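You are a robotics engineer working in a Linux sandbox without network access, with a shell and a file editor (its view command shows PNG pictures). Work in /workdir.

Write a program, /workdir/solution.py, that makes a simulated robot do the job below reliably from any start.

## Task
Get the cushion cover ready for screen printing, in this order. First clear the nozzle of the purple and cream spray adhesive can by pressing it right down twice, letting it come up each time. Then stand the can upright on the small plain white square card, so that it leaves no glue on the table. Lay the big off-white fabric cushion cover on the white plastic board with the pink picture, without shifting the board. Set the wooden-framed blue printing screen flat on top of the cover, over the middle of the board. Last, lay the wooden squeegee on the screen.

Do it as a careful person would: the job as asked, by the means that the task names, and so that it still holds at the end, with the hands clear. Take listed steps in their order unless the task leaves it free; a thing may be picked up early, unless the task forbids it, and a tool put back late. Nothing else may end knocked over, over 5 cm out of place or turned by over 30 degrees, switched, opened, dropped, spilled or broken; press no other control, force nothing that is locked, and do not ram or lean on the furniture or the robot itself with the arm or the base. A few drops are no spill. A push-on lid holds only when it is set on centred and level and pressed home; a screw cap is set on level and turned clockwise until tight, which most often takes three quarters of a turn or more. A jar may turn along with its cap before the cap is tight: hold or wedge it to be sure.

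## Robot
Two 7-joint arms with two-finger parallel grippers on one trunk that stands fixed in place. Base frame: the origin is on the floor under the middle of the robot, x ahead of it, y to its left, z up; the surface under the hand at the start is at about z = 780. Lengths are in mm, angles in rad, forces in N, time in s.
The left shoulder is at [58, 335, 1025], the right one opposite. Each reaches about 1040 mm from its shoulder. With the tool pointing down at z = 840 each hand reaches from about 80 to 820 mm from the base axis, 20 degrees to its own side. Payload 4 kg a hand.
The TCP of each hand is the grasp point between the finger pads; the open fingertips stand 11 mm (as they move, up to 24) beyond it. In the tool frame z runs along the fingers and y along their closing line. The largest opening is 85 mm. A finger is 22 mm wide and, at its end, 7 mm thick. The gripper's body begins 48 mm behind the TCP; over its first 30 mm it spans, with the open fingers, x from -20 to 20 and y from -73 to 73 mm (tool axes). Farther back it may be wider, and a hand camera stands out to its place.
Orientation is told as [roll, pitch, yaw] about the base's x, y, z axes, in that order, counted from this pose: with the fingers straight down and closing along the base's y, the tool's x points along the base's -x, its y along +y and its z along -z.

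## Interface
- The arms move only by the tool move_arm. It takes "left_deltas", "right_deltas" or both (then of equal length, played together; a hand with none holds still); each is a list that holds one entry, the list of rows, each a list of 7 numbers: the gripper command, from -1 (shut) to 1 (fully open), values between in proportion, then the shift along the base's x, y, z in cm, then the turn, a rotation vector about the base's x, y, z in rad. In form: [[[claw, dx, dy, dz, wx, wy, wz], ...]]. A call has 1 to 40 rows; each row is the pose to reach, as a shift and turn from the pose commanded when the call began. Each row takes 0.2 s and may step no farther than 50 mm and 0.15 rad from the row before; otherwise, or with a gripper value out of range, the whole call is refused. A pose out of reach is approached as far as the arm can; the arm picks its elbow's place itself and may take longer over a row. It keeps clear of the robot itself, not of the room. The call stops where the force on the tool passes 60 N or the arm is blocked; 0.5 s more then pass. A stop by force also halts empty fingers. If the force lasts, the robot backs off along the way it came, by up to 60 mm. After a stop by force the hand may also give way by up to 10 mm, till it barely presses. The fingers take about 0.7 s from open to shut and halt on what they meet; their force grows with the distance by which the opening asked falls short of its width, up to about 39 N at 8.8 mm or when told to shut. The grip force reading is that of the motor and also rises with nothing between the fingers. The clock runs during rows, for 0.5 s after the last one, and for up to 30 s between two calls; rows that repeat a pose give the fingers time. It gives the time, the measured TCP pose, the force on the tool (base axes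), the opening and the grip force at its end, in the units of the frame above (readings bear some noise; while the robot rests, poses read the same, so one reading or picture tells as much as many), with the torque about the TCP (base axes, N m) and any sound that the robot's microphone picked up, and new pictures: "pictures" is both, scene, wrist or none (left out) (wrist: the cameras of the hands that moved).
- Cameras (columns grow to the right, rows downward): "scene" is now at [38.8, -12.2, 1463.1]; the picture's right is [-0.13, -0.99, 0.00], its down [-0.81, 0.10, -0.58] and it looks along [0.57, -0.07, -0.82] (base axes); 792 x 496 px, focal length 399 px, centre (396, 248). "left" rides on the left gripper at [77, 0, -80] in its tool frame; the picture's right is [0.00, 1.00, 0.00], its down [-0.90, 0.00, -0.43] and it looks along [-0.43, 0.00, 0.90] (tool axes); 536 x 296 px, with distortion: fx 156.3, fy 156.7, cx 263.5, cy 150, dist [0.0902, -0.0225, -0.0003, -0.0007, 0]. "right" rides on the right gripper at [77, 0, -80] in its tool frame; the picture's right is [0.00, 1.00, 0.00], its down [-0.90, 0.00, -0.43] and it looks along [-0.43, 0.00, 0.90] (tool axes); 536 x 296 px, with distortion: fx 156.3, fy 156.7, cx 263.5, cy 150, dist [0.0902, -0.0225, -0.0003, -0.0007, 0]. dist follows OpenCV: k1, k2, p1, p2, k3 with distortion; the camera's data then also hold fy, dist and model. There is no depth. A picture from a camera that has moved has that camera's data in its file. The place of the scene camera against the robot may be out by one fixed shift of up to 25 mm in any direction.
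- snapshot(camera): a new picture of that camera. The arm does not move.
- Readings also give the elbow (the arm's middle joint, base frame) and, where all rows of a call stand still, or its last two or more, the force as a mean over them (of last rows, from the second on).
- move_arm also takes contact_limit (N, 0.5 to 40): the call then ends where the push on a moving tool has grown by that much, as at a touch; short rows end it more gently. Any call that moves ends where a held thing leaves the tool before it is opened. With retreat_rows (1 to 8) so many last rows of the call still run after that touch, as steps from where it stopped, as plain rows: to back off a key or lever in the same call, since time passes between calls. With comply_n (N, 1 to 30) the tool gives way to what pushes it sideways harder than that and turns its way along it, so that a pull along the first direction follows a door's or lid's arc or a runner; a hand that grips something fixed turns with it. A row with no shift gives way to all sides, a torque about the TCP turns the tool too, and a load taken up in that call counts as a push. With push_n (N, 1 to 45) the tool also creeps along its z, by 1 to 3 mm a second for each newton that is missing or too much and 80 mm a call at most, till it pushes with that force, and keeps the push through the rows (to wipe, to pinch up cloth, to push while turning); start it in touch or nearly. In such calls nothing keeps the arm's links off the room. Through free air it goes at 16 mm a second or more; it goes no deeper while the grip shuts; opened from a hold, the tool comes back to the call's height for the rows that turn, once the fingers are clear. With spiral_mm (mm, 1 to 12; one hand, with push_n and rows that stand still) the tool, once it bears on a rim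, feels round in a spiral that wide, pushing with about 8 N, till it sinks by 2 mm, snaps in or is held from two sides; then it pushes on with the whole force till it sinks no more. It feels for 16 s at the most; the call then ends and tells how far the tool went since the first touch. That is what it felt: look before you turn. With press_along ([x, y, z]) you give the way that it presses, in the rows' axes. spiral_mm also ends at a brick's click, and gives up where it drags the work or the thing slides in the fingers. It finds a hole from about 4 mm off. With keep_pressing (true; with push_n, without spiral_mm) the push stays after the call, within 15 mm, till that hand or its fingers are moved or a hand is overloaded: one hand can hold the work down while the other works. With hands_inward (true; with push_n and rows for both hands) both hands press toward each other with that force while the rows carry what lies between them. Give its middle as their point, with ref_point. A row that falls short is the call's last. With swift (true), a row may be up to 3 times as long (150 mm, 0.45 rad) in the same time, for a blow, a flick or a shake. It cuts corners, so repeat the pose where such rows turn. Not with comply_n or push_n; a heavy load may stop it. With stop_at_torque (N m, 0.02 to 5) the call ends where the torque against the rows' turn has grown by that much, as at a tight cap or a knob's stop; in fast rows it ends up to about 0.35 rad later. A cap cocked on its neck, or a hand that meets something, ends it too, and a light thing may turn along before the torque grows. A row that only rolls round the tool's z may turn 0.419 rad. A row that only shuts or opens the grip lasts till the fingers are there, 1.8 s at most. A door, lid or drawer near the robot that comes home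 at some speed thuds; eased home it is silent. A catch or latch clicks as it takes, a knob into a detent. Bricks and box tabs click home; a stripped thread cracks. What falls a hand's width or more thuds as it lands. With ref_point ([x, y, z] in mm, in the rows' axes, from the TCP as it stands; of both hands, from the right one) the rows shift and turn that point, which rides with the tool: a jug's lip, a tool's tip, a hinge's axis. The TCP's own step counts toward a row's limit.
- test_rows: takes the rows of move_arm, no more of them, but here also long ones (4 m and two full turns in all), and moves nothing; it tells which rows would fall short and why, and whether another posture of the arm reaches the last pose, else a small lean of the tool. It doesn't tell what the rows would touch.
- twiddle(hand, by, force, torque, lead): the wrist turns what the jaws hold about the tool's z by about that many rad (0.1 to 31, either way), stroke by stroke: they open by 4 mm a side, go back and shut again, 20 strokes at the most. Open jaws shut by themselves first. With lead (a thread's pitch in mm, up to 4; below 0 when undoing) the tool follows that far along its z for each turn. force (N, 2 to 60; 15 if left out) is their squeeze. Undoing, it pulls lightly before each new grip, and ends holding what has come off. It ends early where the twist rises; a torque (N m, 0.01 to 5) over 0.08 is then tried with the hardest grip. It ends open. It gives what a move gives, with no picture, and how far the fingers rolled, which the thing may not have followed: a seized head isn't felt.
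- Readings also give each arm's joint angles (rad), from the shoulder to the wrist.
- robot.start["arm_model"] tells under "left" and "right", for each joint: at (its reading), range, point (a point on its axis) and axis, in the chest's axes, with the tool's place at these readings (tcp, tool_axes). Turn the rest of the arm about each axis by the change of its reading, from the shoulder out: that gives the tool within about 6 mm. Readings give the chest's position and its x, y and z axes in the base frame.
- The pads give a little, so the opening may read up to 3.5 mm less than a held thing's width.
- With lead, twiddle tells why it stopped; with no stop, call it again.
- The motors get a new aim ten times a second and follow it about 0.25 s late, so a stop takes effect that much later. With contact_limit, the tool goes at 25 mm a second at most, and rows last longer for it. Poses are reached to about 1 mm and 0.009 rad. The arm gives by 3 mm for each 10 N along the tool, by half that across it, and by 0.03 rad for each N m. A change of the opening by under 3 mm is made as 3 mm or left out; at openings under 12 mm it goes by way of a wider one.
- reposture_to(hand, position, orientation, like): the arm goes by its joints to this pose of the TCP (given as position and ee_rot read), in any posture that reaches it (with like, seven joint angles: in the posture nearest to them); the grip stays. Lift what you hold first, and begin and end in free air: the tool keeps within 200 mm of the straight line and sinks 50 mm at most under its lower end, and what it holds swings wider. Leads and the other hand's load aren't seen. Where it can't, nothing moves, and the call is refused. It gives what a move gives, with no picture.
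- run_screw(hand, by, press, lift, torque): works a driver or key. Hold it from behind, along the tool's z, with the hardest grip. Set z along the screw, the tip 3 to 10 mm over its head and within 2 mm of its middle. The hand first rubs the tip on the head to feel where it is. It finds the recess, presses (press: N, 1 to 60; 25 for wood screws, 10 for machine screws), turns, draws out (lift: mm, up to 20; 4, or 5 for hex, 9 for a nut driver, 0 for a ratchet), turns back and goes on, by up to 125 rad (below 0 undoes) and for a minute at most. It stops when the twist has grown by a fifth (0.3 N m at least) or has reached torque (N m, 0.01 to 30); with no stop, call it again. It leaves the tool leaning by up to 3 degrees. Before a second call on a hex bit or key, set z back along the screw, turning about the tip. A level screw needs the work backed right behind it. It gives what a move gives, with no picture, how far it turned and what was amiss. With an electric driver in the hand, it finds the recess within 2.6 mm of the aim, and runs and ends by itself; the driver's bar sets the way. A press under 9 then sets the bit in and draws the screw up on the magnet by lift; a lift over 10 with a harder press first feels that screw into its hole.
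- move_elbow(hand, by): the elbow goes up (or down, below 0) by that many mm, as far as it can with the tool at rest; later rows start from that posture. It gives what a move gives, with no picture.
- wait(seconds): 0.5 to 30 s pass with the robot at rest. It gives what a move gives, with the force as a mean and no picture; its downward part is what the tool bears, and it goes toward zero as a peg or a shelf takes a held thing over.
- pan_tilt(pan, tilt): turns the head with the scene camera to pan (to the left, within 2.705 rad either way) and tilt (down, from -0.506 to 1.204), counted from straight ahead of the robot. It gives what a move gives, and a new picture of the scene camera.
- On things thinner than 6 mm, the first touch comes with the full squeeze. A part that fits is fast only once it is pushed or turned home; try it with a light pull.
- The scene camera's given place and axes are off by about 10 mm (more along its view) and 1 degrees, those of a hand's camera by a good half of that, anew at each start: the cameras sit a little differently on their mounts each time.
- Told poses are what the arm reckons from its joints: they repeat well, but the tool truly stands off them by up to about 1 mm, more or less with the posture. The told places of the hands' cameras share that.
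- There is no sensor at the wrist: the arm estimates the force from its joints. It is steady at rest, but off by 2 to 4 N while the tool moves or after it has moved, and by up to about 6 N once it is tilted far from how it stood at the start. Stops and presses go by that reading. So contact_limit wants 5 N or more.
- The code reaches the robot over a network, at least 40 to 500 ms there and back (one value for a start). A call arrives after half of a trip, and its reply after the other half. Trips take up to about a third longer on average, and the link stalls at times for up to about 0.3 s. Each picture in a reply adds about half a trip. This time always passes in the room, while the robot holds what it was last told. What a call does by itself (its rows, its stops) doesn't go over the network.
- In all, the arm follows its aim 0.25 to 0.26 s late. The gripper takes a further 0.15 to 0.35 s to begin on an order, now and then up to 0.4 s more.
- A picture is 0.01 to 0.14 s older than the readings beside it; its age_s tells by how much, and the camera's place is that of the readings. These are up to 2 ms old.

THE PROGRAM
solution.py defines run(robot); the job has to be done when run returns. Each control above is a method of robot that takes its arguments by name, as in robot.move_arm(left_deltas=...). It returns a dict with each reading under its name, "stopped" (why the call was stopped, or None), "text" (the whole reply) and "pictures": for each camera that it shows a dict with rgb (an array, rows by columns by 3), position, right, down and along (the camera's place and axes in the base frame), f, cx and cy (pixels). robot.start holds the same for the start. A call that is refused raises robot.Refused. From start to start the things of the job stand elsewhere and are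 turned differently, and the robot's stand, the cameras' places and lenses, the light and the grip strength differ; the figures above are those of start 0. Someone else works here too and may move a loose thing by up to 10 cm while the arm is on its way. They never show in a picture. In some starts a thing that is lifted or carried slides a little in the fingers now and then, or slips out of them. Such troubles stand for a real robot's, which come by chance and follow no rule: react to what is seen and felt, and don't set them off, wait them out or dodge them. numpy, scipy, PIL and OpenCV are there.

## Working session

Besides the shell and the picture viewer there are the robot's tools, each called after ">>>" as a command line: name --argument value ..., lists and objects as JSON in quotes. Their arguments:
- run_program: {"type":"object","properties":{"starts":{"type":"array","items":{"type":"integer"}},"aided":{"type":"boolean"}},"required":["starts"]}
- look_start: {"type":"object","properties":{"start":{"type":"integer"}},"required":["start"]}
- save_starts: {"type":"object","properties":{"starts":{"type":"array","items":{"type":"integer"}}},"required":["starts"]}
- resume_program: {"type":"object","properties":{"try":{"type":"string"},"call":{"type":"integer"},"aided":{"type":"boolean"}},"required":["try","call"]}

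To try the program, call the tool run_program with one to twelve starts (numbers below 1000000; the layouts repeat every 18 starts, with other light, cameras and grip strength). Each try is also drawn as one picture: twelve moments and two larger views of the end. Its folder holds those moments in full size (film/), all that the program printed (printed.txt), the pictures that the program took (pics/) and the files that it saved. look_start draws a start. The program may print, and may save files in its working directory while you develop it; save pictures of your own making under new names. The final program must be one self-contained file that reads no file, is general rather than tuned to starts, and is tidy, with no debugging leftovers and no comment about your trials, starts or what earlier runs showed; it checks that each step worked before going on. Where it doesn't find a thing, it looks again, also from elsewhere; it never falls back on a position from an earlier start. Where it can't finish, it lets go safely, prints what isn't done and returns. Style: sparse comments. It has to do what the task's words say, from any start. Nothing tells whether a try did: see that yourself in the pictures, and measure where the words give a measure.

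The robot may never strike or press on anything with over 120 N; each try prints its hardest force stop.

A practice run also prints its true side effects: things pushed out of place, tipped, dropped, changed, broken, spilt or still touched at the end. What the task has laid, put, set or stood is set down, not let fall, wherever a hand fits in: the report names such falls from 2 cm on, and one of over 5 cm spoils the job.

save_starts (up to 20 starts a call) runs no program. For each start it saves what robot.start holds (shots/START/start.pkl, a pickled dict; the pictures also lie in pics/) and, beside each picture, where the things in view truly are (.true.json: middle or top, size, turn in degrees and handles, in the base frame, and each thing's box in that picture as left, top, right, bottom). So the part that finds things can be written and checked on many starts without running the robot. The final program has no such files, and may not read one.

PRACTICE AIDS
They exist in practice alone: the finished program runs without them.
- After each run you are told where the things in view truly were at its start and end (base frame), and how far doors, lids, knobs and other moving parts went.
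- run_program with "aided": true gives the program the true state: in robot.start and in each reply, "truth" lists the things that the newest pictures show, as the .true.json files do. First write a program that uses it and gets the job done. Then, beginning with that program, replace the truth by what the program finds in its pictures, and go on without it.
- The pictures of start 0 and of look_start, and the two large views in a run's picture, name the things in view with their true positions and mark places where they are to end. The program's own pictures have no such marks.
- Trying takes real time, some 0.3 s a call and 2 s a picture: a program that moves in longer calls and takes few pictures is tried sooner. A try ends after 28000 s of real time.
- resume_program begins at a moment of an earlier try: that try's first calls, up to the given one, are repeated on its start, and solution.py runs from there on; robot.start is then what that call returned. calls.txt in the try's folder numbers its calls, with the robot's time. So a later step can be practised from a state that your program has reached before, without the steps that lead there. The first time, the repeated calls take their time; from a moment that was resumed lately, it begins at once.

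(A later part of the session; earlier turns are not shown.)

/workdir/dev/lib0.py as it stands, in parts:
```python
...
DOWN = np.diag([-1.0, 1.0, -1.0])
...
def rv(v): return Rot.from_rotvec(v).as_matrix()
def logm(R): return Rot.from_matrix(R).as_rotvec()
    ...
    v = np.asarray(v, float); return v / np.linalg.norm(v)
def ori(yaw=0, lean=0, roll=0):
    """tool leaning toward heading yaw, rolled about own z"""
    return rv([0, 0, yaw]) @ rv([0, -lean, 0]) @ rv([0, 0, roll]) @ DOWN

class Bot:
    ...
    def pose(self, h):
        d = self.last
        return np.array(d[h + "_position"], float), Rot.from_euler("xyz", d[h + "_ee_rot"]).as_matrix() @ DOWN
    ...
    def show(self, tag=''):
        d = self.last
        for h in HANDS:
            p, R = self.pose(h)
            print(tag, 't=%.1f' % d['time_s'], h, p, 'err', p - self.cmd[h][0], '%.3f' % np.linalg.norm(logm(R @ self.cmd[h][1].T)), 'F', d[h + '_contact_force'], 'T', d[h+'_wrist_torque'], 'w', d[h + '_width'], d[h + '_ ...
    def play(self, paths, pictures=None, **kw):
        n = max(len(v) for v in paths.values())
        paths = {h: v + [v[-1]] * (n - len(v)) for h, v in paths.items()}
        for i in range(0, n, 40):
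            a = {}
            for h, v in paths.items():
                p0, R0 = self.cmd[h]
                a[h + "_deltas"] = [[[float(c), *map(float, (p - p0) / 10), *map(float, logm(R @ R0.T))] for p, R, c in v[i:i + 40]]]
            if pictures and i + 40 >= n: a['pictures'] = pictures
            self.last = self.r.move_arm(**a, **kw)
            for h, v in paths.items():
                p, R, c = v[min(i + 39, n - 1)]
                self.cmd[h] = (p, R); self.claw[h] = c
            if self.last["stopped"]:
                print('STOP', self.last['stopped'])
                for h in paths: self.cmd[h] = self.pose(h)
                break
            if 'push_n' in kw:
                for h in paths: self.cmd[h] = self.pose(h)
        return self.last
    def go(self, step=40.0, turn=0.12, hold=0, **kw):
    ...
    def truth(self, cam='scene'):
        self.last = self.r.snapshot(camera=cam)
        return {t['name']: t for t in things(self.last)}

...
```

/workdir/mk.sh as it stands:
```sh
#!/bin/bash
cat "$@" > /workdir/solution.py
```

>>> run_program --starts '[0]' --aided true

```text
start 0: the program ran to its end; ended at 13 s after 5 calls; force stops 0; side effects: none; picture: runs/002_start0/film.png
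truly, at the start (base frame, mm): spray nozzle middle [784.0, 55.0, 1009.0], slid to -0.0 (shut 0.0, open 3.0); spray adhesive can middle [784.0, 55.0, 888.0], turned -113.0 degrees; test card middle [983.0, -60.0, 781.0], turned 106.0 degrees; calico cushion cover middle [483.0, -464.0, 781.0], its own corners [[726.0, -703.0, 782.0], [727.0, -233.0, 781.0], [240.0, -233.0, 782.0], [239.0, -700.0, 782.0]], 100% lying open; plastic board middle [446.0, -48.0, 781.0], turned -101.0 degrees; printing screen middle [399.0, 346.0, 791.0], turned -1.0 degrees; squeegee middle [690.0, 244.0, 791.0], turned 90.0 degrees
truly, at the end (base frame, mm): spray nozzle middle [784.0, 55.0, 1009.0], slid to -0.0 (shut 0.0, open 3.0); spray adhesive can middle [784.0, 55.0, 888.0], turned -113.0 degrees; test card middle [983.0, -60.0, 781.0], turned 106.0 degrees; calico cushion cover middle [483.0, -464.0, 781.0], its own corners [[726.0, -703.0, 782.0], [727.0, -233.0, 781.0], [240.0, -233.0, 782.0], [239.0, -700.0, 782.0]], 100% lying open; plastic board middle [446.0, -48.0, 781.0], turned -101.0 degrees; printing screen middle [399.0, 346.0, 791.0], turned -1.0 degrees; squeegee middle [690.0, 244.0, 791.0], turned 90.0 degrees
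truly, parts that move: spray nozzle slides from 0 (shut) to 3 (open) mm: -0 at the start, -0 to -0 on the way, -0 at the end
 from here)', 'truth': [{'name': 'spray nozzle', 'centre': [784.0, 55.0, 1009.0], 'handles': [[784.0, 55.0, 1016.0]], 'moves': 'slides', 'axis': [0.0, 0.0, -1.0], 'now': -0.0, 'shut_open': [0.0, 3.0]}, {'name': 'spray adhesive can', 'centre': [784.0, 55.0, 888.0], 'size': [65.0, 65.0, 217.0], 'yaw': -113.0, 'tilt': 0, 'foot_top_z': [780.0, 997.0]}, {'name': 'test card', 'centre': [983.0, -60.0, 781.0], 'size': [210.0, 210.0, 2.0], 'yaw': 106.0, 'tilt': 0, 'foot_top_z': [780.0, 781.0]}, {'name': 'calico cushion cover', 'centre': [483.0, -464.0, 781.0], 'corners': [[240.0, -233.0, 782.0], [239.0, -700.0, 782.0], [726.0, -703.0, 782.0], [727.0, -233.0, 781.0]], 'top_z': 786.0, 'own_corners': [[726.0, -703.0, 782.0], [727.0, -233.0, 781.0], [240.0, -233.0, 782.0], [239.0, -700.0, 782.0]], 'lies_open': 1.0}, {'name': 'plastic board', 'centre': [446.0, -48.0, 781.0], 'size': [287.0, 408.0, 2.0], 'yaw': -101.0, 'tilt': 0, 'foot_top_z': [780.0, 782.0]}, {'name': 'printing screen', 'centre': [399.0, 346.0, 791.0], 'size': [300.0, 380.0, 22.0], 'yaw': -1.0, 'tilt': 0, 'foot_top_z': [780.0, 802.0]}, {'name': 'squeegee', 'centre': [690.0, 244.0, 791.0], 'size': [180.0, 26.0, 92.0], 'yaw': 90.0, 'tilt': 81, 'foot_top_z': [771.0, 810.0]}, {'name': 'masking tape roll', 'centre': [493.0, -779.0, 803.0], 'size': [106.0, 103.0, 47.0], 'yaw': 110.0, 'tilt': 0, 'foot_top_z': [780.0, 827.0]}], 'pictures': {}}
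 t=11.1 left [354.7 502.3 889.4] err [-45.3  22.3   9.4] 0.782 F [1.5, 0.2, 0.8] T [0.06, 0.18, -0.08] w 85.2 0.1 q [-1.39  1.18 -1.79  2.05  1.12  1.57  1.65] 
 t=11.1 right [ 697.4 -245.9 1016.9] err [137.4 -85.9  16.9] 0.002 F [-1.1, 0.4, -1.4] T [-0.3, -0.03, 0.17] w 85.2 0.0 q [-0.89  0.9  -1.08  1.85  1.41 -0.2   2.73] 
time_s: 12.8
left_position: [355.0, 502.1, 889.5]
left_ee_rot: [-0.002, 0.0, 0.778]
left_contact_force: [1.5, 0.1, 1.2]
left_wrist_torque: [0.03, 0.18, -0.09]
left_width: 85.2
left_finger_force: 0.0
left_joint angles: [-1.382, 1.173, -1.791, 2.053, 1.119, 1.567, 1.648]
left_elbow: [120.0, 710.9, 1194.1]
right_position: [696.8, -246.5, 1017.0]
right_ee_rot: [0.005, -1.199, 0.695]
right_contact_force: [-1.1, 0.7, -1.5]
right_wrist_torque: [-0.31, -0.16, 0.14]
right_width: 85.2
right_finger_force: 0.0
right_joint angles: [-0.894, 0.897, -1.08, 1.857, 1.396, -0.204, 2.733]
right_elbow: [257.0, -588.9, 1291.9]
chest position: [0.1, 0.2, 1025.0]
chest axes: [[1.0, 0.0, 0.0], [0.0, 1.0, 0.0], [0.0, 0.0, 1.0]]
head pan, tilt: [0.0, 0.901]
19.308210134506226
```

```bash
cd /workdir; ls -R runs/002_start0; cat runs/002_start0/calls.txt; cut -c1-700 runs/002_start0/printed.txt | head -40
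```

```text
runs/002_start0:
calls.txt
film
film.png
pics
printed.txt
solution.py

runs/002_start0/film:
00_0s.png
01_0s.png
02_4s.png
03_4s.png
04_7s.png
05_7s.png
06_11s.png
07_11s.png
08_13s.png
09_13s.png
10_13s.png
11_13s.png

runs/002_start0/pics:
000_left.json
000_left.png
000_right.json
000_right.png
000_scene.json
000_scene.png
001_left.json
001_left.png
001_right.json
001_right.png
001_scene.json
001_scene.png
002_left.json
002_left.png
002_right.json
002_right.png
002_scene.json
002_scene.png
004_left.json
004_left.png
004_right.json
004_right.png
004_scene.json
004_scene.png
005_scene.json
005_scene.png
1 3.5 s move_arm
2 6.9 s move_arm
3 7.5 s test_rows
4 11.1 s move_arm
5 12.8 s pan_tilt
[{'name': 'spray nozzle', 'centre': [784.0, 55.0, 1009.0], 'handles': [[784.0, 55.0, 1016.0]], 'moves': 'slides', 'axis': [0.0, 0.0, -1.0], 'now': -0.0, 'shut_open': [0.0, 3.0]}, {'name': 'spray adhesive can', 'centre': [784.0, 55.0, 888.0], 'size': [65.0, 65.0, 217.0], 'yaw': -113.0, 'tilt': 0, 'foot_top_z': [780.0, 997.0]}, {'name': 'test card', 'centre': [983.0, -60.0, 781.0], 'size': [210.0, 210.0, 2.0], 'yaw': 106.0, 'tilt': 0, 'foot_top_z': [780.0, 781.0]}, {'name': 'calico cushion cover', 'centre': [483.0, -464.0, 781.0], 'corners': [[240.0, -233.0, 782.0], [239.0, -700.0, 782.0], [726.0, -703.0, 782.0], [727.0, -233.0, 781.0]], 'top_z': 786.0, 'own_corners': [[726.0, -703.0, 782.0], 
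['Refused', 'start']
 t=3.5 left [600.4 244.4 919.9] err [ 0.4  0.4 -0.1] 0.000 F [0.8, 0.4, 0.6] T [-0.1, 0.16, -0.09] w 85.2 0.0 q [-0.21  0.78 -0.7   1.3   0.5   1.24  2.63] 
 t=3.5 right [ 620.4 -460.7  900. ] err [ 0.4 -0.7  0. ] 0.005 F [-0.7, 1.1, 0.2] T [-0.29, -0.05, -0.02] w 85.2 0.0 q [-0.53  0.84 -0.61  1.21  0.46  1.24  3.06] 
time_s: 3.5
left_position: [600.4, 244.4, 919.9]
left_ee_rot: [0.0, 0.0, 0.0]
left_contact_force: [0.8, 0.4, 0.6]
left_wrist_torque: [-0.1, 0.16, -0.09]
left_width: 85.2
left_finger_force: 0.0
left_joint angles: [-0.208, 0.775, -0.705, 1.302, 0.499, 1.241, 2.627]
left_elbow: [344.1, 397.2, 1327.6]
right_position: [620.4, -460.7, 900.0]
right_ee_rot: [0.004, 0.003, 0.0]
right_contact_force: [-0.7, 1.1, 0.2]
right_wrist_torque: [-0.29, -0.05, -0.02]
right_width: 85.2
right_finger_force: 0.0
right_joint angles: [-0.525, 0.836, -0.611, 1.206, 0.464, 1.239, 3.065]
right_elbow: [324.9, -491.1, 1310.0]
left joints allow a turn about the tool's z of: [0.698, -6.283]
right joints allow a turn about the tool's z of: [6.283, -0.175]
chest position: [0.1, 0.2, 1025.0]
chest axes: [[1.0, 0.0, 0.0], [0.0, 1.0, 0.0], [0.0, 0.0, 1.0]]
head pan, tilt: [-0.127, 0.955]
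dict_keys(['stopped', 'text', 'time_s', 'left_position', 'left_ee_rot', 'left_contact_force', 'left_wrist_torque', 'left_width', 'left_finger_force', 'left_joint angles', 'left_elbow', 'right_position', 'right_ee_rot', 'right_contact_force', 'right_wrist_torque', 'right_width', 'right_finger_force', 'right_joint angles', 'right_elbow', "left joints allow a turn about the tool's z of", "right joints allow a turn about the tool's z of", 'chest position', 'chest axes', 'head pan, tilt', 'truth', 'pictures'])
 t=6.9 left [645.4 222.  909.4] err [-44.6  22.    9.4] 0.780 F [0.1, -0.7, 1.9] T [0.08, -0.04, -0.1] w 85.2 0.0 q [-0.24  1.44 -1.96  1.09  1.63  1.98  3.06] 
 t=6.9 right [ 436.9 -345.8  877.7] err [136.9 -85.8  17.7] 0.003 F [0.2, 0.5, 1.1] T [0.04, -0.05, -0.09] w 85.2 0.1 q [-0.59  0.51 -0.75  1.97  0.47  0.84  2.72] 
{'stopped': None, 'text': 'left hand would fall short: row 1 (row 1: joint 7 at its end (1 is at the shoulder); short by 299.0 mm and 0.0 rad; no clear posture reaches the last pose from here)', 'left hand would fall short': 'row 1 (row 1: joint 7 at its end (1 is at the shoulder); short by 299.0 mm and 0.0 rad; no clear posture reaches the last pose from here)', 'truth': [{'name': 'spray nozzle', 'centre': [784.0, 55.0, 1009.0], 'handles': [[784.0, 55.0, 1016.0]], 'moves': 'slides', 'axis': [0.0, 0.0, -1.0], 'now': -0.0, 'shut_open': [0.0, 3.0]}, {'name': 'spray adhesive can', 'centre': [784.0, 55.0, 888.0], 'size': [65.0, 65.0, 217.0], 'yaw': -113.0, 'tilt': 0, 'foot_top_z': [780.0, 997.0]
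 t=11.1 left [354.7 502.3 889.4] err [-45.3  22.3   9.4] 0.782 F [1.5, 0.2, 0.8] T [0.06, 0.18, -0.08] w 85.2 0.1 q [-1.39  1.18 -1.79  2.05  1.12  1.57  1.65] 
 t=11.1 right [ 697.4 -245.9 1016.9] err [137.4 -85.9  16.9] 0.002 F [-1.1, 0.4, -1.4] T [-0.3, -0.03, 0.17] w 85.2 0.0 q [-0.89  0.9  -1.08  1.85  1.41 -0.2   2.73] 
time_s: 12.8
left_position: [355.0, 502.1, 889.5]
left_ee_rot: [-0.002, 0.0, 0.778]
left_contact_force: [1.5, 0.1, 1.2]
left_wrist_torque: [0.03, 0.18, -0.09]
left_width: 85.2
left_finger_force: 0.0
left_joint angles: [-1.382, 1.173, -1.791, 2.053, 1.119, 1.567, 1.648]
```

View /workdir/runs/002_start0/film.png

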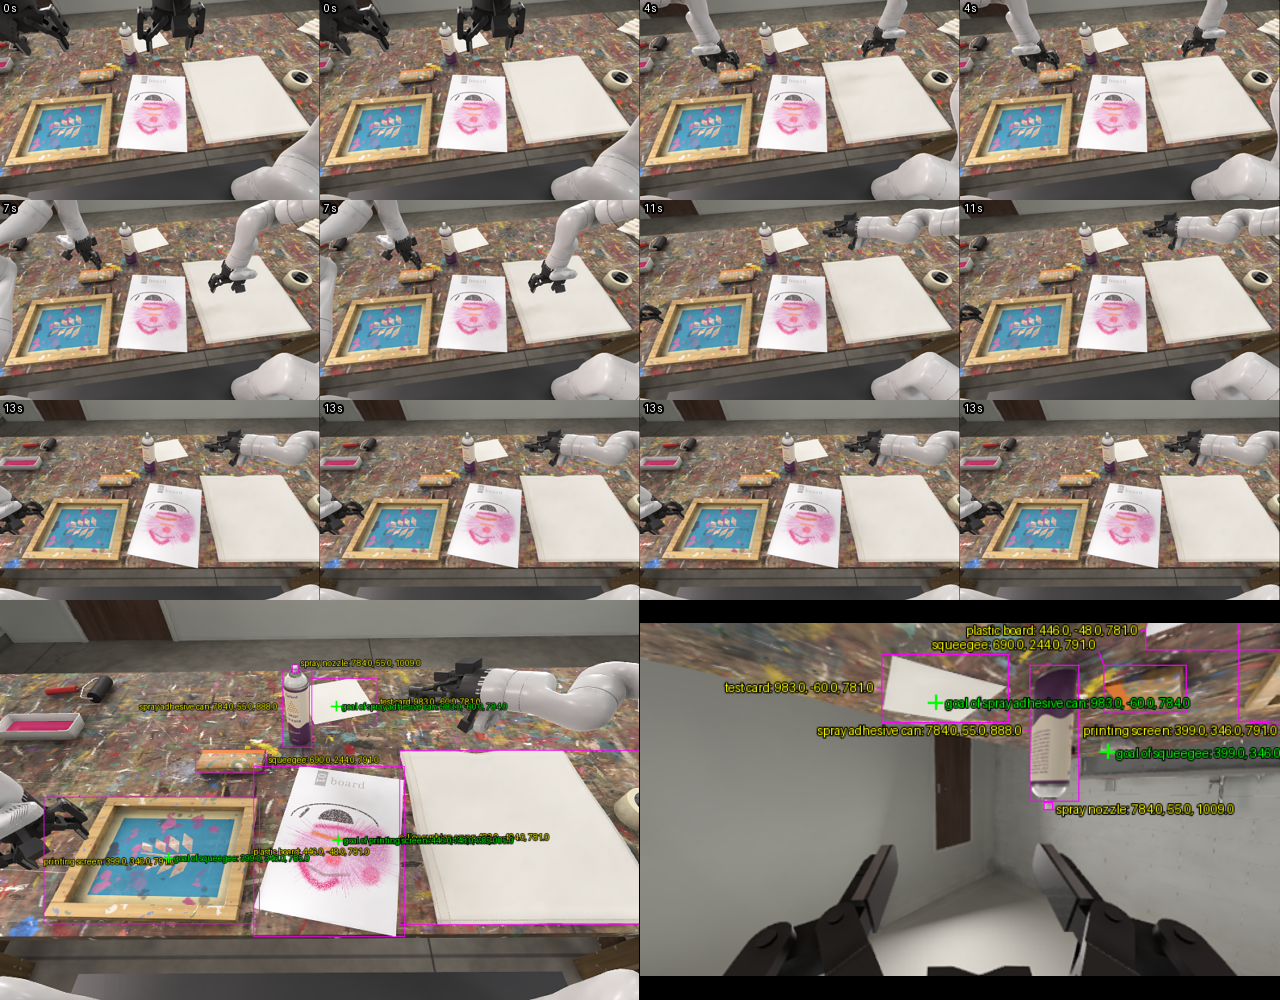

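```bash
cd /workdir; cat > mont.py <<'E'
import sys
from PIL import Image, ImageDraw
# usage: mont.py out cols scale files...
out,cols,sc=sys.argv[1],int(sys.argv[2]),float(sys.argv[3])
ims=[]
for f in sys.argv[4:]:
    crop=None
    if ':' in f: f,c=f.split(':'); crop=tuple(map(int,c.split(',')))
    im=Image.open(f).convert('RGB')
    if crop: im=im.crop(crop)
    im=im.resize((int(im.width*sc),int(im.height*sc)),Image.LANCZOS)
    ImageDraw.Draw(im).text((3,3),'/'.join(f.split('/')[-3::2]),fill=(255,255,0))
    ims.append(im)
w=max(i.width for i in ims);h=max(i.height for i in ims)
M=Image.new('RGB',(w*cols,h*((len(ims)+cols-1)//cols)))
for k,i in enumerate(ims): M.paste(i,((k%cols)*w,(k//cols)*h))
M.save(out)
E
P=runs/002_start0/pics; python3 mont.py view/a.png 2 1.5 $P/001_left.png $P/002_left.png $P/001_right.png $P/004_left.png
```

```text
(no output)
```

View /workdir/view/a.png

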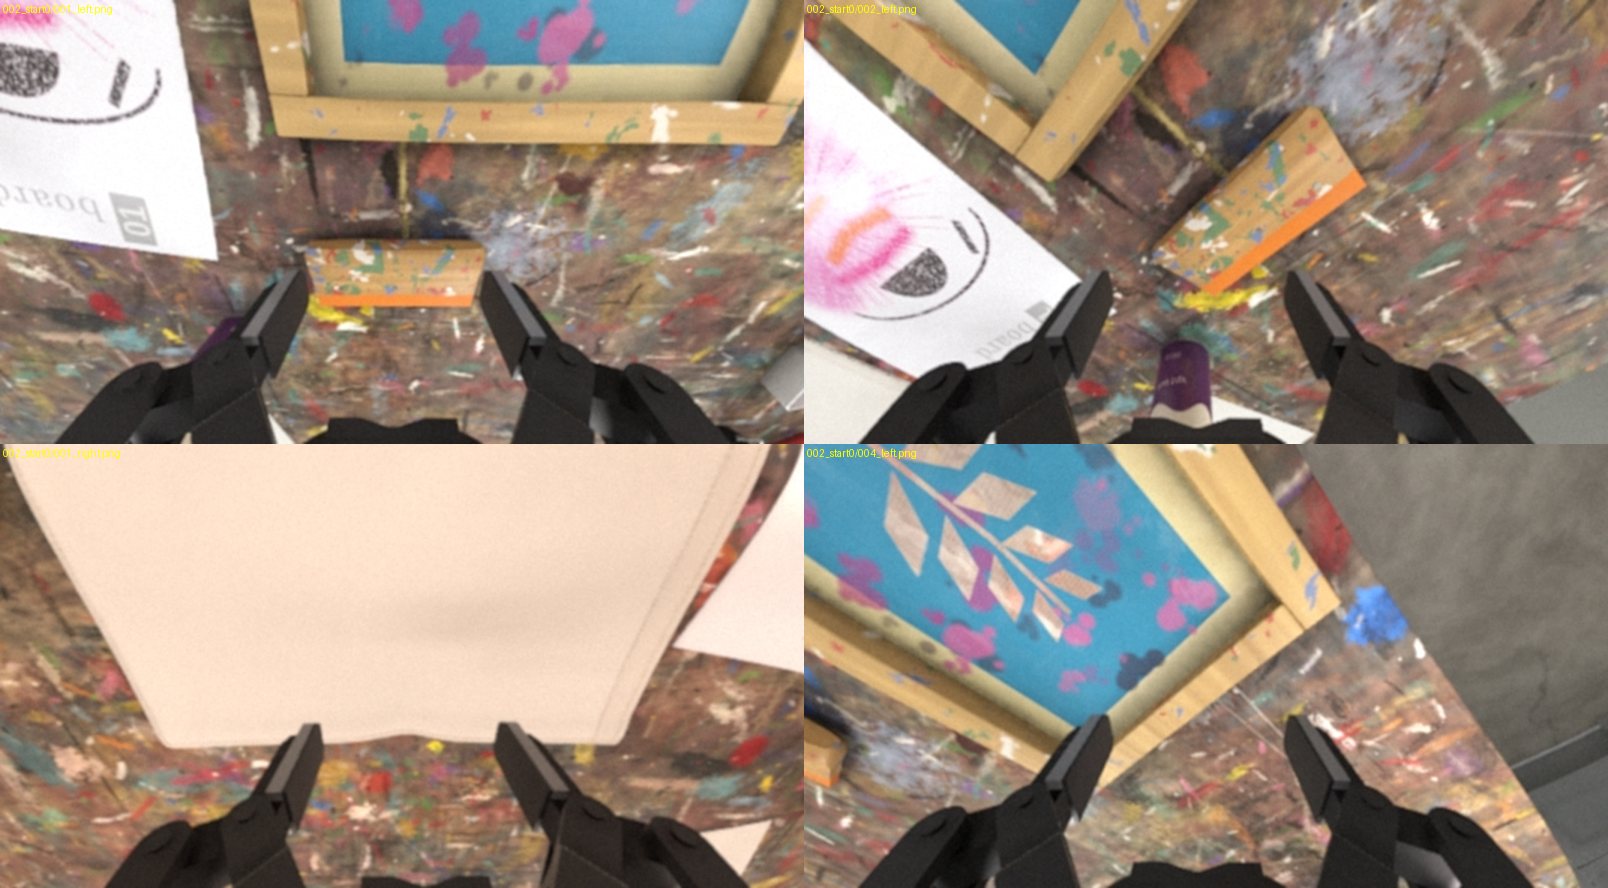

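```bash
cd /workdir; python3 - <<'E'
s=open('dev/lib0.py').read()
s=s.replace('''def ori(yaw=0, lean=0, roll=0):
    """tool leaning toward heading yaw, rolled about own z"""
    return rv([0, 0, yaw]) @ rv([0, -lean, 0]) @ rv([0, 0, roll]) @ DOWN''','''def ori(yaw=0, lean=0, roll=0):
    """tool leaning toward heading yaw, rolled about own z; camera on the heading side"""
    return rv([0, 0, yaw]) @ rv([0, -lean, 0]) @ rv([0, 0, roll + np.pi]) @ DOWN''')
s=s.replace('''                self.cmd[h] = (p, R); self.claw[h] = c
''','''                self.cmd[h] = (p, R); self.claw[h] = c
                pm, Rm = self.pose(h)
                if np.linalg.norm(pm - p) > 12 or np.linalg.norm(logm(Rm @ R.T)) > 0.08:
                    if not self.last['stopped'] and 'push_n' not in kw: print('SHORT', h, pm - p, logm(Rm @ R.T), self.last['text'][:0])
                    self.cmd[h] = (pm, Rm)
''')
s+='''
def home(b):
    b.go(left=[([400, 350, 1100], ori(-np.pi*0.5)), ([400, 350, 1100], ori())], right=[([400, -350, 1100], ori(-np.pi*0.5)), ([400, -350, 1100], ori())], turn=0.145)
def cov(b, tag=''):
    T = b.truth()
    t = T.get('calico cushion cover'); bd = T.get('plastic board')
    print(tag, 'cover', t and (t['centre'], t['own_corners'], t['top_z'], t['lies_open']), 'board', bd and (bd['centre'], bd['yaw']))
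    return T
'''
open('dev/lib0.py','w').write(s)
E
cat > dev/e2.py <<'E'
def run(robot):
    t0=time.time()
    b = Bot(robot)
    home(b); b.show('home')
    L=np.array([270,-275,830.]); R=np.array([270,-660,830.])
    b.go(left=[(L+[0,150,100], ori(-0.5),0.2),(L, ori(0),0.2)], right=[(R+[0,0,100],ori(),0.2),(R,ori(),0.2)], pictures='both'); b.show('above')
    for h,p in (('left',L),('right',R)):
        b.go(**{h:(p-[0,0,45],None)}, contact_limit=5, step=5); b.show('touch')
    b.go(left=[(None,None,0.2)]*3+[(None,None,-1)]*8, right=[(None,None,0.2)]*3+[(None,None,-1)]*8, push_n=6, pictures='both'); b.show('pinch')
    print(b.last['text'])
    L=b.cmd['left'][0]; R=b.cmd['right'][0]
    b.go(left=(L+[0,0,60],None), right=(R+[0,0,60],None), step=15, pictures='both'); b.show('lift')
    cov(b)
    b.go(left=(L+[60,0,250],None), right=(R+[60,0,250],None), step=25, pictures='both'); b.show('lift')
    cov(b)
    print(time.time()-t0)
E
./mk.sh dev/lib0.py dev/e2.py
```

```text
(no output)
```

>>> run_program --starts '[0]' --aided true

```text
start 0: the program crashed; ended at 42 s after 8 calls; force stops 0; side effects: cover is still touched; picture: runs/003_start0/film.png
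truly, at the start (base frame, mm): spray nozzle middle [784.0, 55.0, 1009.0], slid to -0.0 (shut 0.0, open 3.0); spray adhesive can middle [784.0, 55.0, 888.0], turned -113.0 degrees; test card middle [983.0, -60.0, 781.0], turned 106.0 degrees; calico cushion cover middle [483.0, -464.0, 781.0], its own corners [[726.0, -703.0, 782.0], [727.0, -233.0, 781.0], [240.0, -233.0, 782.0], [239.0, -700.0, 782.0]], 100% lying open; plastic board middle [446.0, -48.0, 781.0], turned -101.0 degrees; printing screen middle [399.0, 346.0, 791.0], turned -1.0 degrees; squeegee middle [690.0, 244.0, 791.0], turned 90.0 degrees
truly, at the end (base frame, mm): spray nozzle middle [784.0, 55.0, 1009.0], slid to -0.0 (shut 0.0, open 3.0); spray adhesive can middle [784.0, 55.0, 888.0], turned -113.0 degrees; test card middle [983.0, -60.0, 781.0], turned 106.0 degrees; calico cushion cover middle [482.0, -465.0, 781.0], its own corners [[726.0, -703.0, 782.0], [726.0, -232.0, 781.0], [240.0, -239.0, 781.0], [239.0, -700.0, 782.0]], 100% lying open; plastic board middle [446.0, -48.0, 781.0], turned -101.0 degrees; printing screen middle [399.0, 346.0, 791.0], turned -1.0 degrees; squeegee middle [690.0, 244.0, 791.0], turned 90.0 degrees
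truly, parts that move: spray nozzle slides from 0 (shut) to 3 (open) mm: -0 at the start, -0 to -0 on the way, -0 at the end
t=3.7 left [ 400.7  326.2 1114.5] err [0. 0. 0.] 0.000 F [0.9, 0.1, 0.5] T [-0.05, 0.16, -0.07] w 85.2 0.3 q [-0.56  0.1  -0.63  1.55  0.06  1.51  1.78] 
home t=3.7 right [ 391.4 -285.7 1117.7] err [0. 0. 0.] 0.000 F [0.0, 1.2, 0.5] T [-0.21, 0.14, 0.03] w 85.2 0.0 q [-0.67  0.94 -2.17  1.56  0.85  2.05  3.05] 
SHORT left [123.1 574.4 273. ] [-0.    0.   -1.78] 
SHORT right [120.2 373.6 286.9] [ 0.   -0.   -1.95] 
above t=5.2 left [ 393.1  299.4 1103. ] err [0. 0. 0.] 0.000 F [0.9, 0.9, 1.2] T [-0.12, 0.08, 0.1] w 51.2 0.0 q [-0.51  0.09 -0.65  1.6   0.05  1.47  1.63] 
above t=5.2 right [ 390.2 -286.4 1116.9] err [0. 0. 0.] 0.000 F [0.7, 1.0, -0.7] T [-0.01, 0.2, -0.01] w 51.2 0.1 q [-0.68  0.94 -2.17  1.57  0.85  2.05  3.06] 
STOP stopped in row 9 (left hand): the force on the tool changed by as much as was asked; the commanded pose now lies on the row's line, as far along as the tool got
touch t=34.5 left [ 276.4 -247.4  803.4] err [0. 0. 0.] 0.000 F [0.6, 0.3, 4.2] T [-0.21, 0.03, -0.05] w 51.6 0.7 q [ 0.97  1.03 -0.55  1.12  0.52  1.12  0.26] stopped in row 9 (left hand): the force on the tool changed by as much as was asked; the commanded pose now lies on the row's line, as far along as the tool got
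touch t=34.5 right [ 390.2 -286.4 1116.9] err [0. 0. 0.] 0.000 F [0.4, 0.6, -0.7] T [0.0, 0.15, -0.09] w 51.2 0.0 q [-0.68  0.94 -2.17  1.57  0.85  2.05  3.06] stopped in row 9 (left hand): the force on the tool changed by as much as was asked; the commanded pose now lies on the row's line, as far along as the tool got
SHORT right [11.88 41.39 34.19] [ 0. -0. -0.] 
Traceback (most recent call last):
  File "solution.py", line 105, in run
    b.go(**{h:(p-[0,0,45],None)}, contact_limit=5, step=5); b.show('touch')
    ~~~~^^^^^^^^^^^^^^^^^^^^^^^^^^^^^^^^^^^^^^^^^^^^^^^^^^
  File "solution.py", line 78, in go
    return self.play(paths, **kw)
           ~~~~~~~~~^^^^^^^^^^^^^
  File "solution.py", line 44, in play
    self.last = self.r.move_arm(**a, **kw)
                ~~~~~~~~~~~~~~~^^^^^^^^^^^
Refused: row 1 steps farther than a row can; nothing moved
```

```bash
cd /workdir; sed -i 's/right=\[(\[400, -350, 1100\], ori(-np.pi\*0.5))/right=[([400, -350, 1100], ori(np.pi*0.5))/' dev/lib0.py; sed -i "s/                break$/                break/; s/self.cmd\[h\] = (pm, Rm)/self.cmd[h] = (pm, Rm); short = True/; s/            if self.last\[\"stopped\"\]:/            if self.last[\"stopped\"] or short:/; s/            a = {}/            a = {}; short = False/" dev/lib0.py; ./mk.sh dev/lib0.py dev/e2.py
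```

```text
(no output)
```

>>> run_program --starts '[0]' --aided true

```text
start 0: the program ran to its end; ended at 26 s after 9 calls; force stops 0; side effects: cover is still touched; picture: runs/004_start0/film.png
truly, at the start (base frame, mm): spray nozzle middle [784.0, 55.0, 1009.0], slid to -0.0 (shut 0.0, open 3.0); spray adhesive can middle [784.0, 55.0, 888.0], turned -113.0 degrees; test card middle [983.0, -60.0, 781.0], turned 106.0 degrees; calico cushion cover middle [483.0, -464.0, 781.0], its own corners [[726.0, -703.0, 782.0], [727.0, -233.0, 781.0], [240.0, -233.0, 782.0], [239.0, -700.0, 782.0]], 100% lying open; plastic board middle [446.0, -48.0, 781.0], turned -101.0 degrees; printing screen middle [399.0, 346.0, 791.0], turned -1.0 degrees; squeegee middle [690.0, 244.0, 791.0], turned 90.0 degrees
truly, at the end (base frame, mm): spray nozzle middle [784.0, 55.0, 1009.0], slid to -0.0 (shut 0.0, open 3.0); spray adhesive can middle [784.0, 55.0, 888.0], turned -113.0 degrees; test card middle [983.0, -60.0, 781.0], turned 106.0 degrees; calico cushion cover middle [448.0, -531.0, 828.0], its own corners [[660.0, -750.0, 781.0], [646.0, -279.0, 781.0], [184.0, -404.0, 760.0], [311.0, -684.0, 1022.0]], 75% lying open; plastic board middle [446.0, -48.0, 781.0], turned -101.0 degrees; printing screen middle [399.0, 346.0, 791.0], turned -1.0 degrees; squeegee middle [690.0, 244.0, 791.0], turned 90.0 degrees; masking tape roll middle [493.0, -779.0, 803.0], turned 110.0 degrees
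truly, parts that move: spray nozzle slides from 0 (shut) to 3 (open) mm: -0 at the start, -0 to -0 on the way, -0 at the end
the force on the tool changed by as much as was asked; the commanded pose now lies on the row's line, as far along as the tool got
pinch t=19.5 left [ 269.9 -275.9  806.6] err [0. 0. 0.] 0.000 F [1.4, 1.6, 5.8] T [-0.09, 0.12, -0.11] w 0.0 31.3 q [ 1.04  1.06 -0.49  0.99  0.47  1.18 -1.49] 
pinch t=19.5 right [ 269.9 -660.   805.8] err [0. 0. 0.] 0.000 F [1.9, 0.7, 7.2] T [0.12, 0.13, -0.03] w 9.2 36.6 q [-0.62  0.6   0.55  2.04 -0.52  0.64  1.51] 
time_s: 19.5
left_position: [269.9, -275.9, 806.6]
left_ee_rot: [0.002, 0.009, -3.138]
left_contact_force: [1.4, 1.6, 5.8]
left_mean force: [1.0, 1.82, 6.04]
left_wrist_torque: [-0.09, 0.12, -0.11]
left_width: 0.0
left_finger_force: 31.3
left_joint angles: [1.045, 1.065, -0.494, 0.99, 0.473, 1.182, -1.494]
left_elbow: [249.1, 16.1, 1232.0]
right_position: [269.9, -660.0, 805.8]
right_ee_rot: [0.002, 0.002, -3.142]
right_contact_force: [1.9, 0.7, 7.2]
right_mean force: [1.71, 0.79, 6.74]
right_wrist_torque: [0.12, 0.13, -0.03]
right_width: 9.2
right_finger_force: 36.6
right_joint angles: [-0.618, 0.604, 0.548, 2.035, -0.52, 0.639, 1.515]
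right_elbow: [253.0, -475.0, 1369.1]
left joints allow a turn about the tool's z of: [4.712, -2.094]
right joints allow a turn about the tool's z of: [5.236, -3.142]
chest position: [-0.0, 0.4, 1025.0]
chest axes: [[1.0, 0.0, 0.0001], [0.0, 1.0, -0.0002], [-0.0001, 0.0002, 1.0]]
head pan, tilt: [-0.127, 0.955]
lift t=21.5 left [ 269.2 -275.2  862.3] err [-0.7  0.7 -4.3] 0.005 F [1.4, 0.7, 0.8] T [-0.03, 0.21, -0.19] w 0.0 31.3 q [ 1.05  1.   -0.5   0.93  0.44  1.3  -1.47] 
lift t=21.5 right [ 269.9 -659.5  863.8] err [ 0.   0.5 -2. ] 0.004 F [0.8, 0.1, -2.5] T [-0.05, 0.05, 0.07] w 8.8 35.4 q [-0.55  0.49  0.63  1.98 -0.4   0.8   1.41] 
 cover ([473.0, -478.0, 786.0], [[716.0, -714.0, 781.0], [711.0, -243.0, 781.0], [230.0, -259.0, 782.0], [245.0, -679.0, 828.0]], 854.0, 0.97) board ([446.0, -48.0, 781.0], -101.0)
SHORT left [ -4.2   0.7 -17.3] [0. 0. 0.] 
STOP None
lift t=24.7 left [ 325.7 -275.2 1039.3] err [0. 0. 0.] 0.000 F [0.3, 0.6, 1.9] T [-0.01, 0.02, -0.09] w 0.0 31.2 q [ 1.16  1.11 -0.43  0.02  0.43  2.   -1.17] 
lift t=24.7 right [ 329.8 -659.7 1053.6] err [0. 0. 0.] 0.000 F [0.0, 2.9, -0.7] T [-0.43, 0.08, -0.1] w 8.8 35.2 q [-0.37  0.33  0.73  1.51 -0.22  1.39  1.11] 
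 cover ([448.0, -531.0, 828.0], [[660.0, -750.0, 781.0], [646.0, -279.0, 781.0], [183.0, -404.0, 760.0], [311.0, -684.0, 1022.0]], 1044.0, 0.75) board ([446.0, -48.0, 781.0], -101.0)
220.31505298614502
```

```bash
cd /workdir; R=runs/004_start0; cat $R/calls.txt; head -12 $R/printed.txt | cut -c1-250; ls $R/pics | tr '\n' ' '; P=$R/pics; python3 mont.py view/a.png 2 1.4 $P/005_left.png $P/005_right.png $P/006_left.png $P/006_right.png $P/008_right.png $P/009_scene.png:200,50,736,400
```

```text
1 5.1 s move_arm
2 9.8 s move_arm
3 12.3 s move_arm
4 14.6 s move_arm
5 19.5 s move_arm
6 21.5 s move_arm
7 22.1 s snapshot
8 24.7 s move_arm
9 25.4 s snapshot
home t=5.1 left [ 399.3  350.  1100.2] err [-0.7  0.   0.2] 0.003 F [0.8, 1.4, 0.3] T [-0.12, 0.13, 0.0] w 85.2 0.3 q [-0.44  0.09 -0.42  1.6   0.03  1.46  0.02] 
home t=5.1 right [ 400. -350. 1100.] err [0. 0. 0.] 0.006 F [0.2, -1.6, 0.4] T [0.22, 0.14, 0.1] w 85.2 0.0 q [ 0.27  0.06  0.36  1.62 -0.03  1.46  0.09] 
above t=9.8 left [ 269.5 -275.5  829.4] err [-0.5 -0.5 -0.6] 0.004 F [0.1, 0.7, 0.6] T [-0.26, 0.12, -0.06] w 51.2 0.0 q [ 1.05  1.04 -0.49  0.96  0.45  1.24 -1.47] 
above t=9.8 right [ 269.5 -660.1  830.4] err [-0.5 -0.1  0.4] 0.005 F [0.1, -0.9, 0.3] T [0.13, 0.06, 0.07] w 51.2 0.0 q [-0.58  0.56  0.6   2.01 -0.47  0.72  1.48] 
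STOP stopped in row 7 (left hand): the force on the tool changed by as much as was asked; the commanded pose now lies on the row's line, as far along as the tool got
touch t=12.3 left [ 269.6 -275.   803.4] err [0. 0. 0.] 0.000 F [0.9, 0.9, 1.9] T [-0.11, 0.25, -0.18] w 51.2 0.2 q [ 1.04  1.07 -0.5   0.99  0.47  1.18 -1.49] stopped in row 7 (left hand): the force on the tool changed by as much as was asked; the c
touch t=12.3 right [ 269.7 -659.8  830.7] err [-0.3  0.2  0.7] 0.005 F [0.0, -0.7, 0.3] T [0.1, 0.01, 0.08] w 51.2 0.1 q [-0.58  0.56  0.6   2.01 -0.47  0.72  1.48] stopped in row 7 (left hand): the force on the tool changed by as much as was asked; 
STOP stopped in row 7 (right hand): the force on the tool changed by as much as was asked; the commanded pose now lies on the row's line, as far along as the tool got
touch t=14.6 left [ 269.6 -275.   803.7] err [0.  0.  0.3] 0.002 F [0.9, 1.0, 1.5] T [-0.13, 0.26, -0.16] w 51.2 0.3 q [ 1.04  1.07 -0.5   0.99  0.47  1.18 -1.49] stopped in row 7 (right hand): the force on the tool changed by as much as was asked; t
touch t=14.6 right [ 269.2 -660.   802.8] err [0. 0. 0.] 0.000 F [2.8, 0.1, 0.8] T [0.08, 0.46, 0.24] w 51.2 0.3 q [-0.62  0.61  0.55  2.03 -0.53  0.64  1.52] stopped in row 7 (right hand): the force on the tool changed by as much as was asked; the c
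pinch t=19.5 left [ 269.9 -275.9  806.6] err [0. 0. 0.] 0.000 F [1.4, 1.6, 5.8] T [-0.09, 0.12, -0.11] w 0.0 31.3 q [ 1.04  1.06 -0.49  0.99  0.47  1.18 -1.49] 
pinch t=19.5 right [ 269.9 -660.   805.8] err [0. 0. 0.] 0.000 F [1.9, 0.7, 7.2] T [0.12, 0.13, -0.03] w 9.2 36.6 q [-0.62  0.6   0.55  2.04 -0.52  0.64  1.51] 
000_left.json 000_left.png 000_right.json 000_right.png 000_scene.json 000_scene.png 003_left.json 003_left.png 003_right.json 003_right.png 003_scene.json 003_scene.png 006_left.json 006_left.png 006_right.json 006_right.png 006_scene.json 006_scene.png 007_left.json 007_left.png 007_right.json 007_right.png 007_scene.json 007_scene.png 008_scene.json 008_scene.png 009_left.json 009_left.png 009_right.json 009_right.png 009_scene.json 009_scene.png 010_scene.json 010_scene.png Traceback (most recent call last):
  File "/workdir/mont.py", line 9, in <module>
    im=Image.open(f).convert('RGB')
       ~~~~~~~~~~^^^
    fp = builtins.open(filename, "rb")
FileNotFoundError: [Errno 2] No such file or directory: 'runs/004_start0/pics/005_left.png'
```

View /workdir/view/a.png

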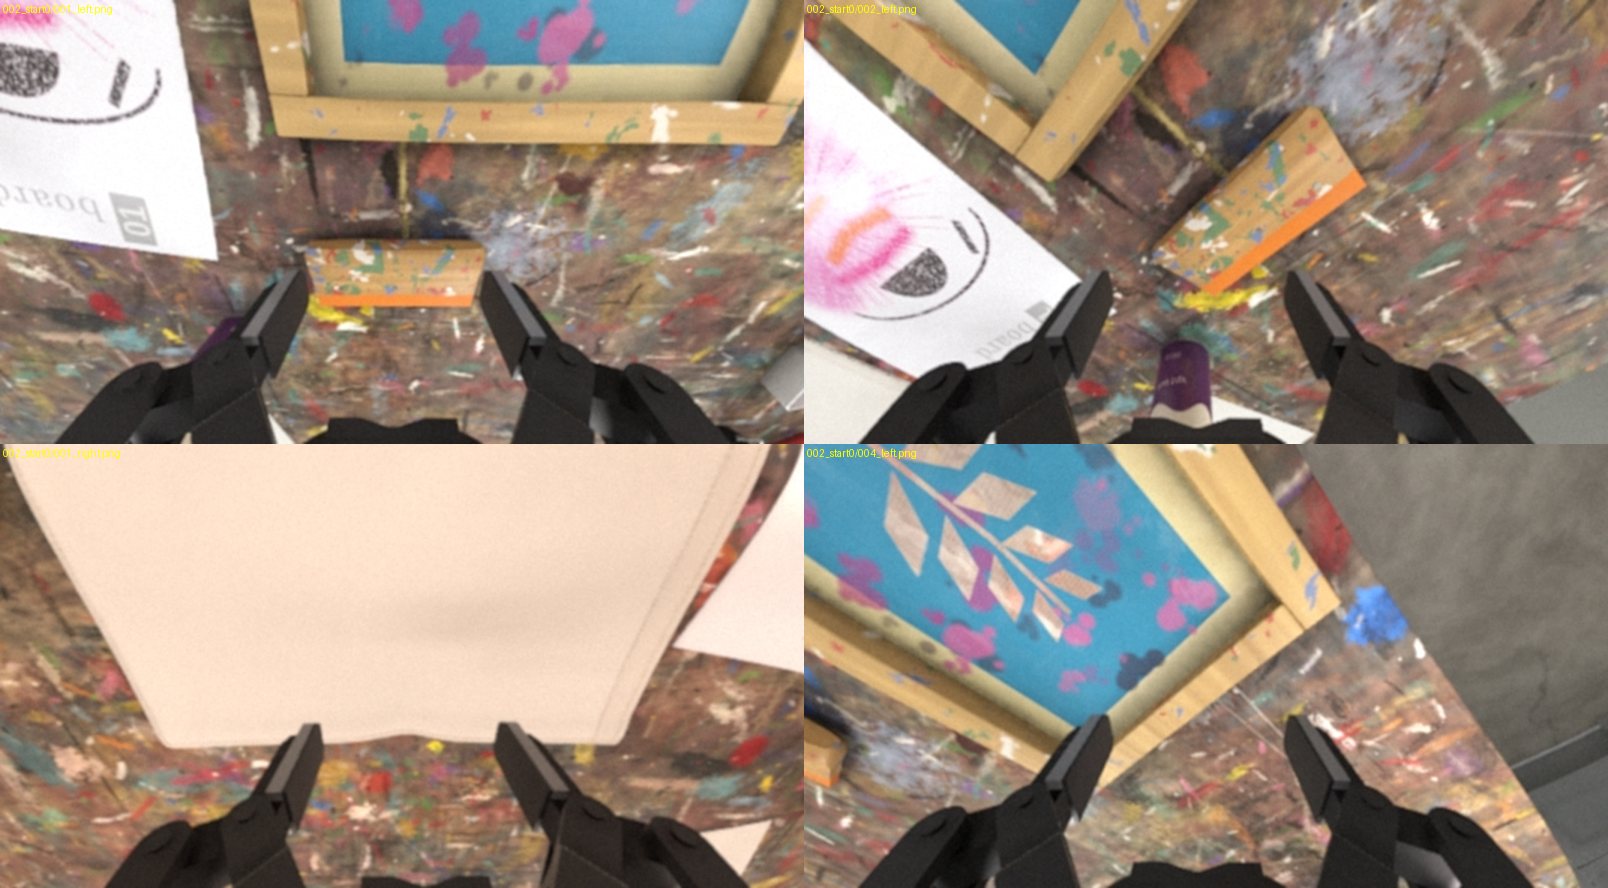

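```bash
cd /workdir; R=runs/004_start0; P=$R/pics; python3 mont.py view/a.png 2 1.3 $P/006_left.png $P/006_right.png $P/007_left.png $P/007_right.png $P/009_right.png $P/010_scene.png:256,100,792,396
```

```text
(no output)
```

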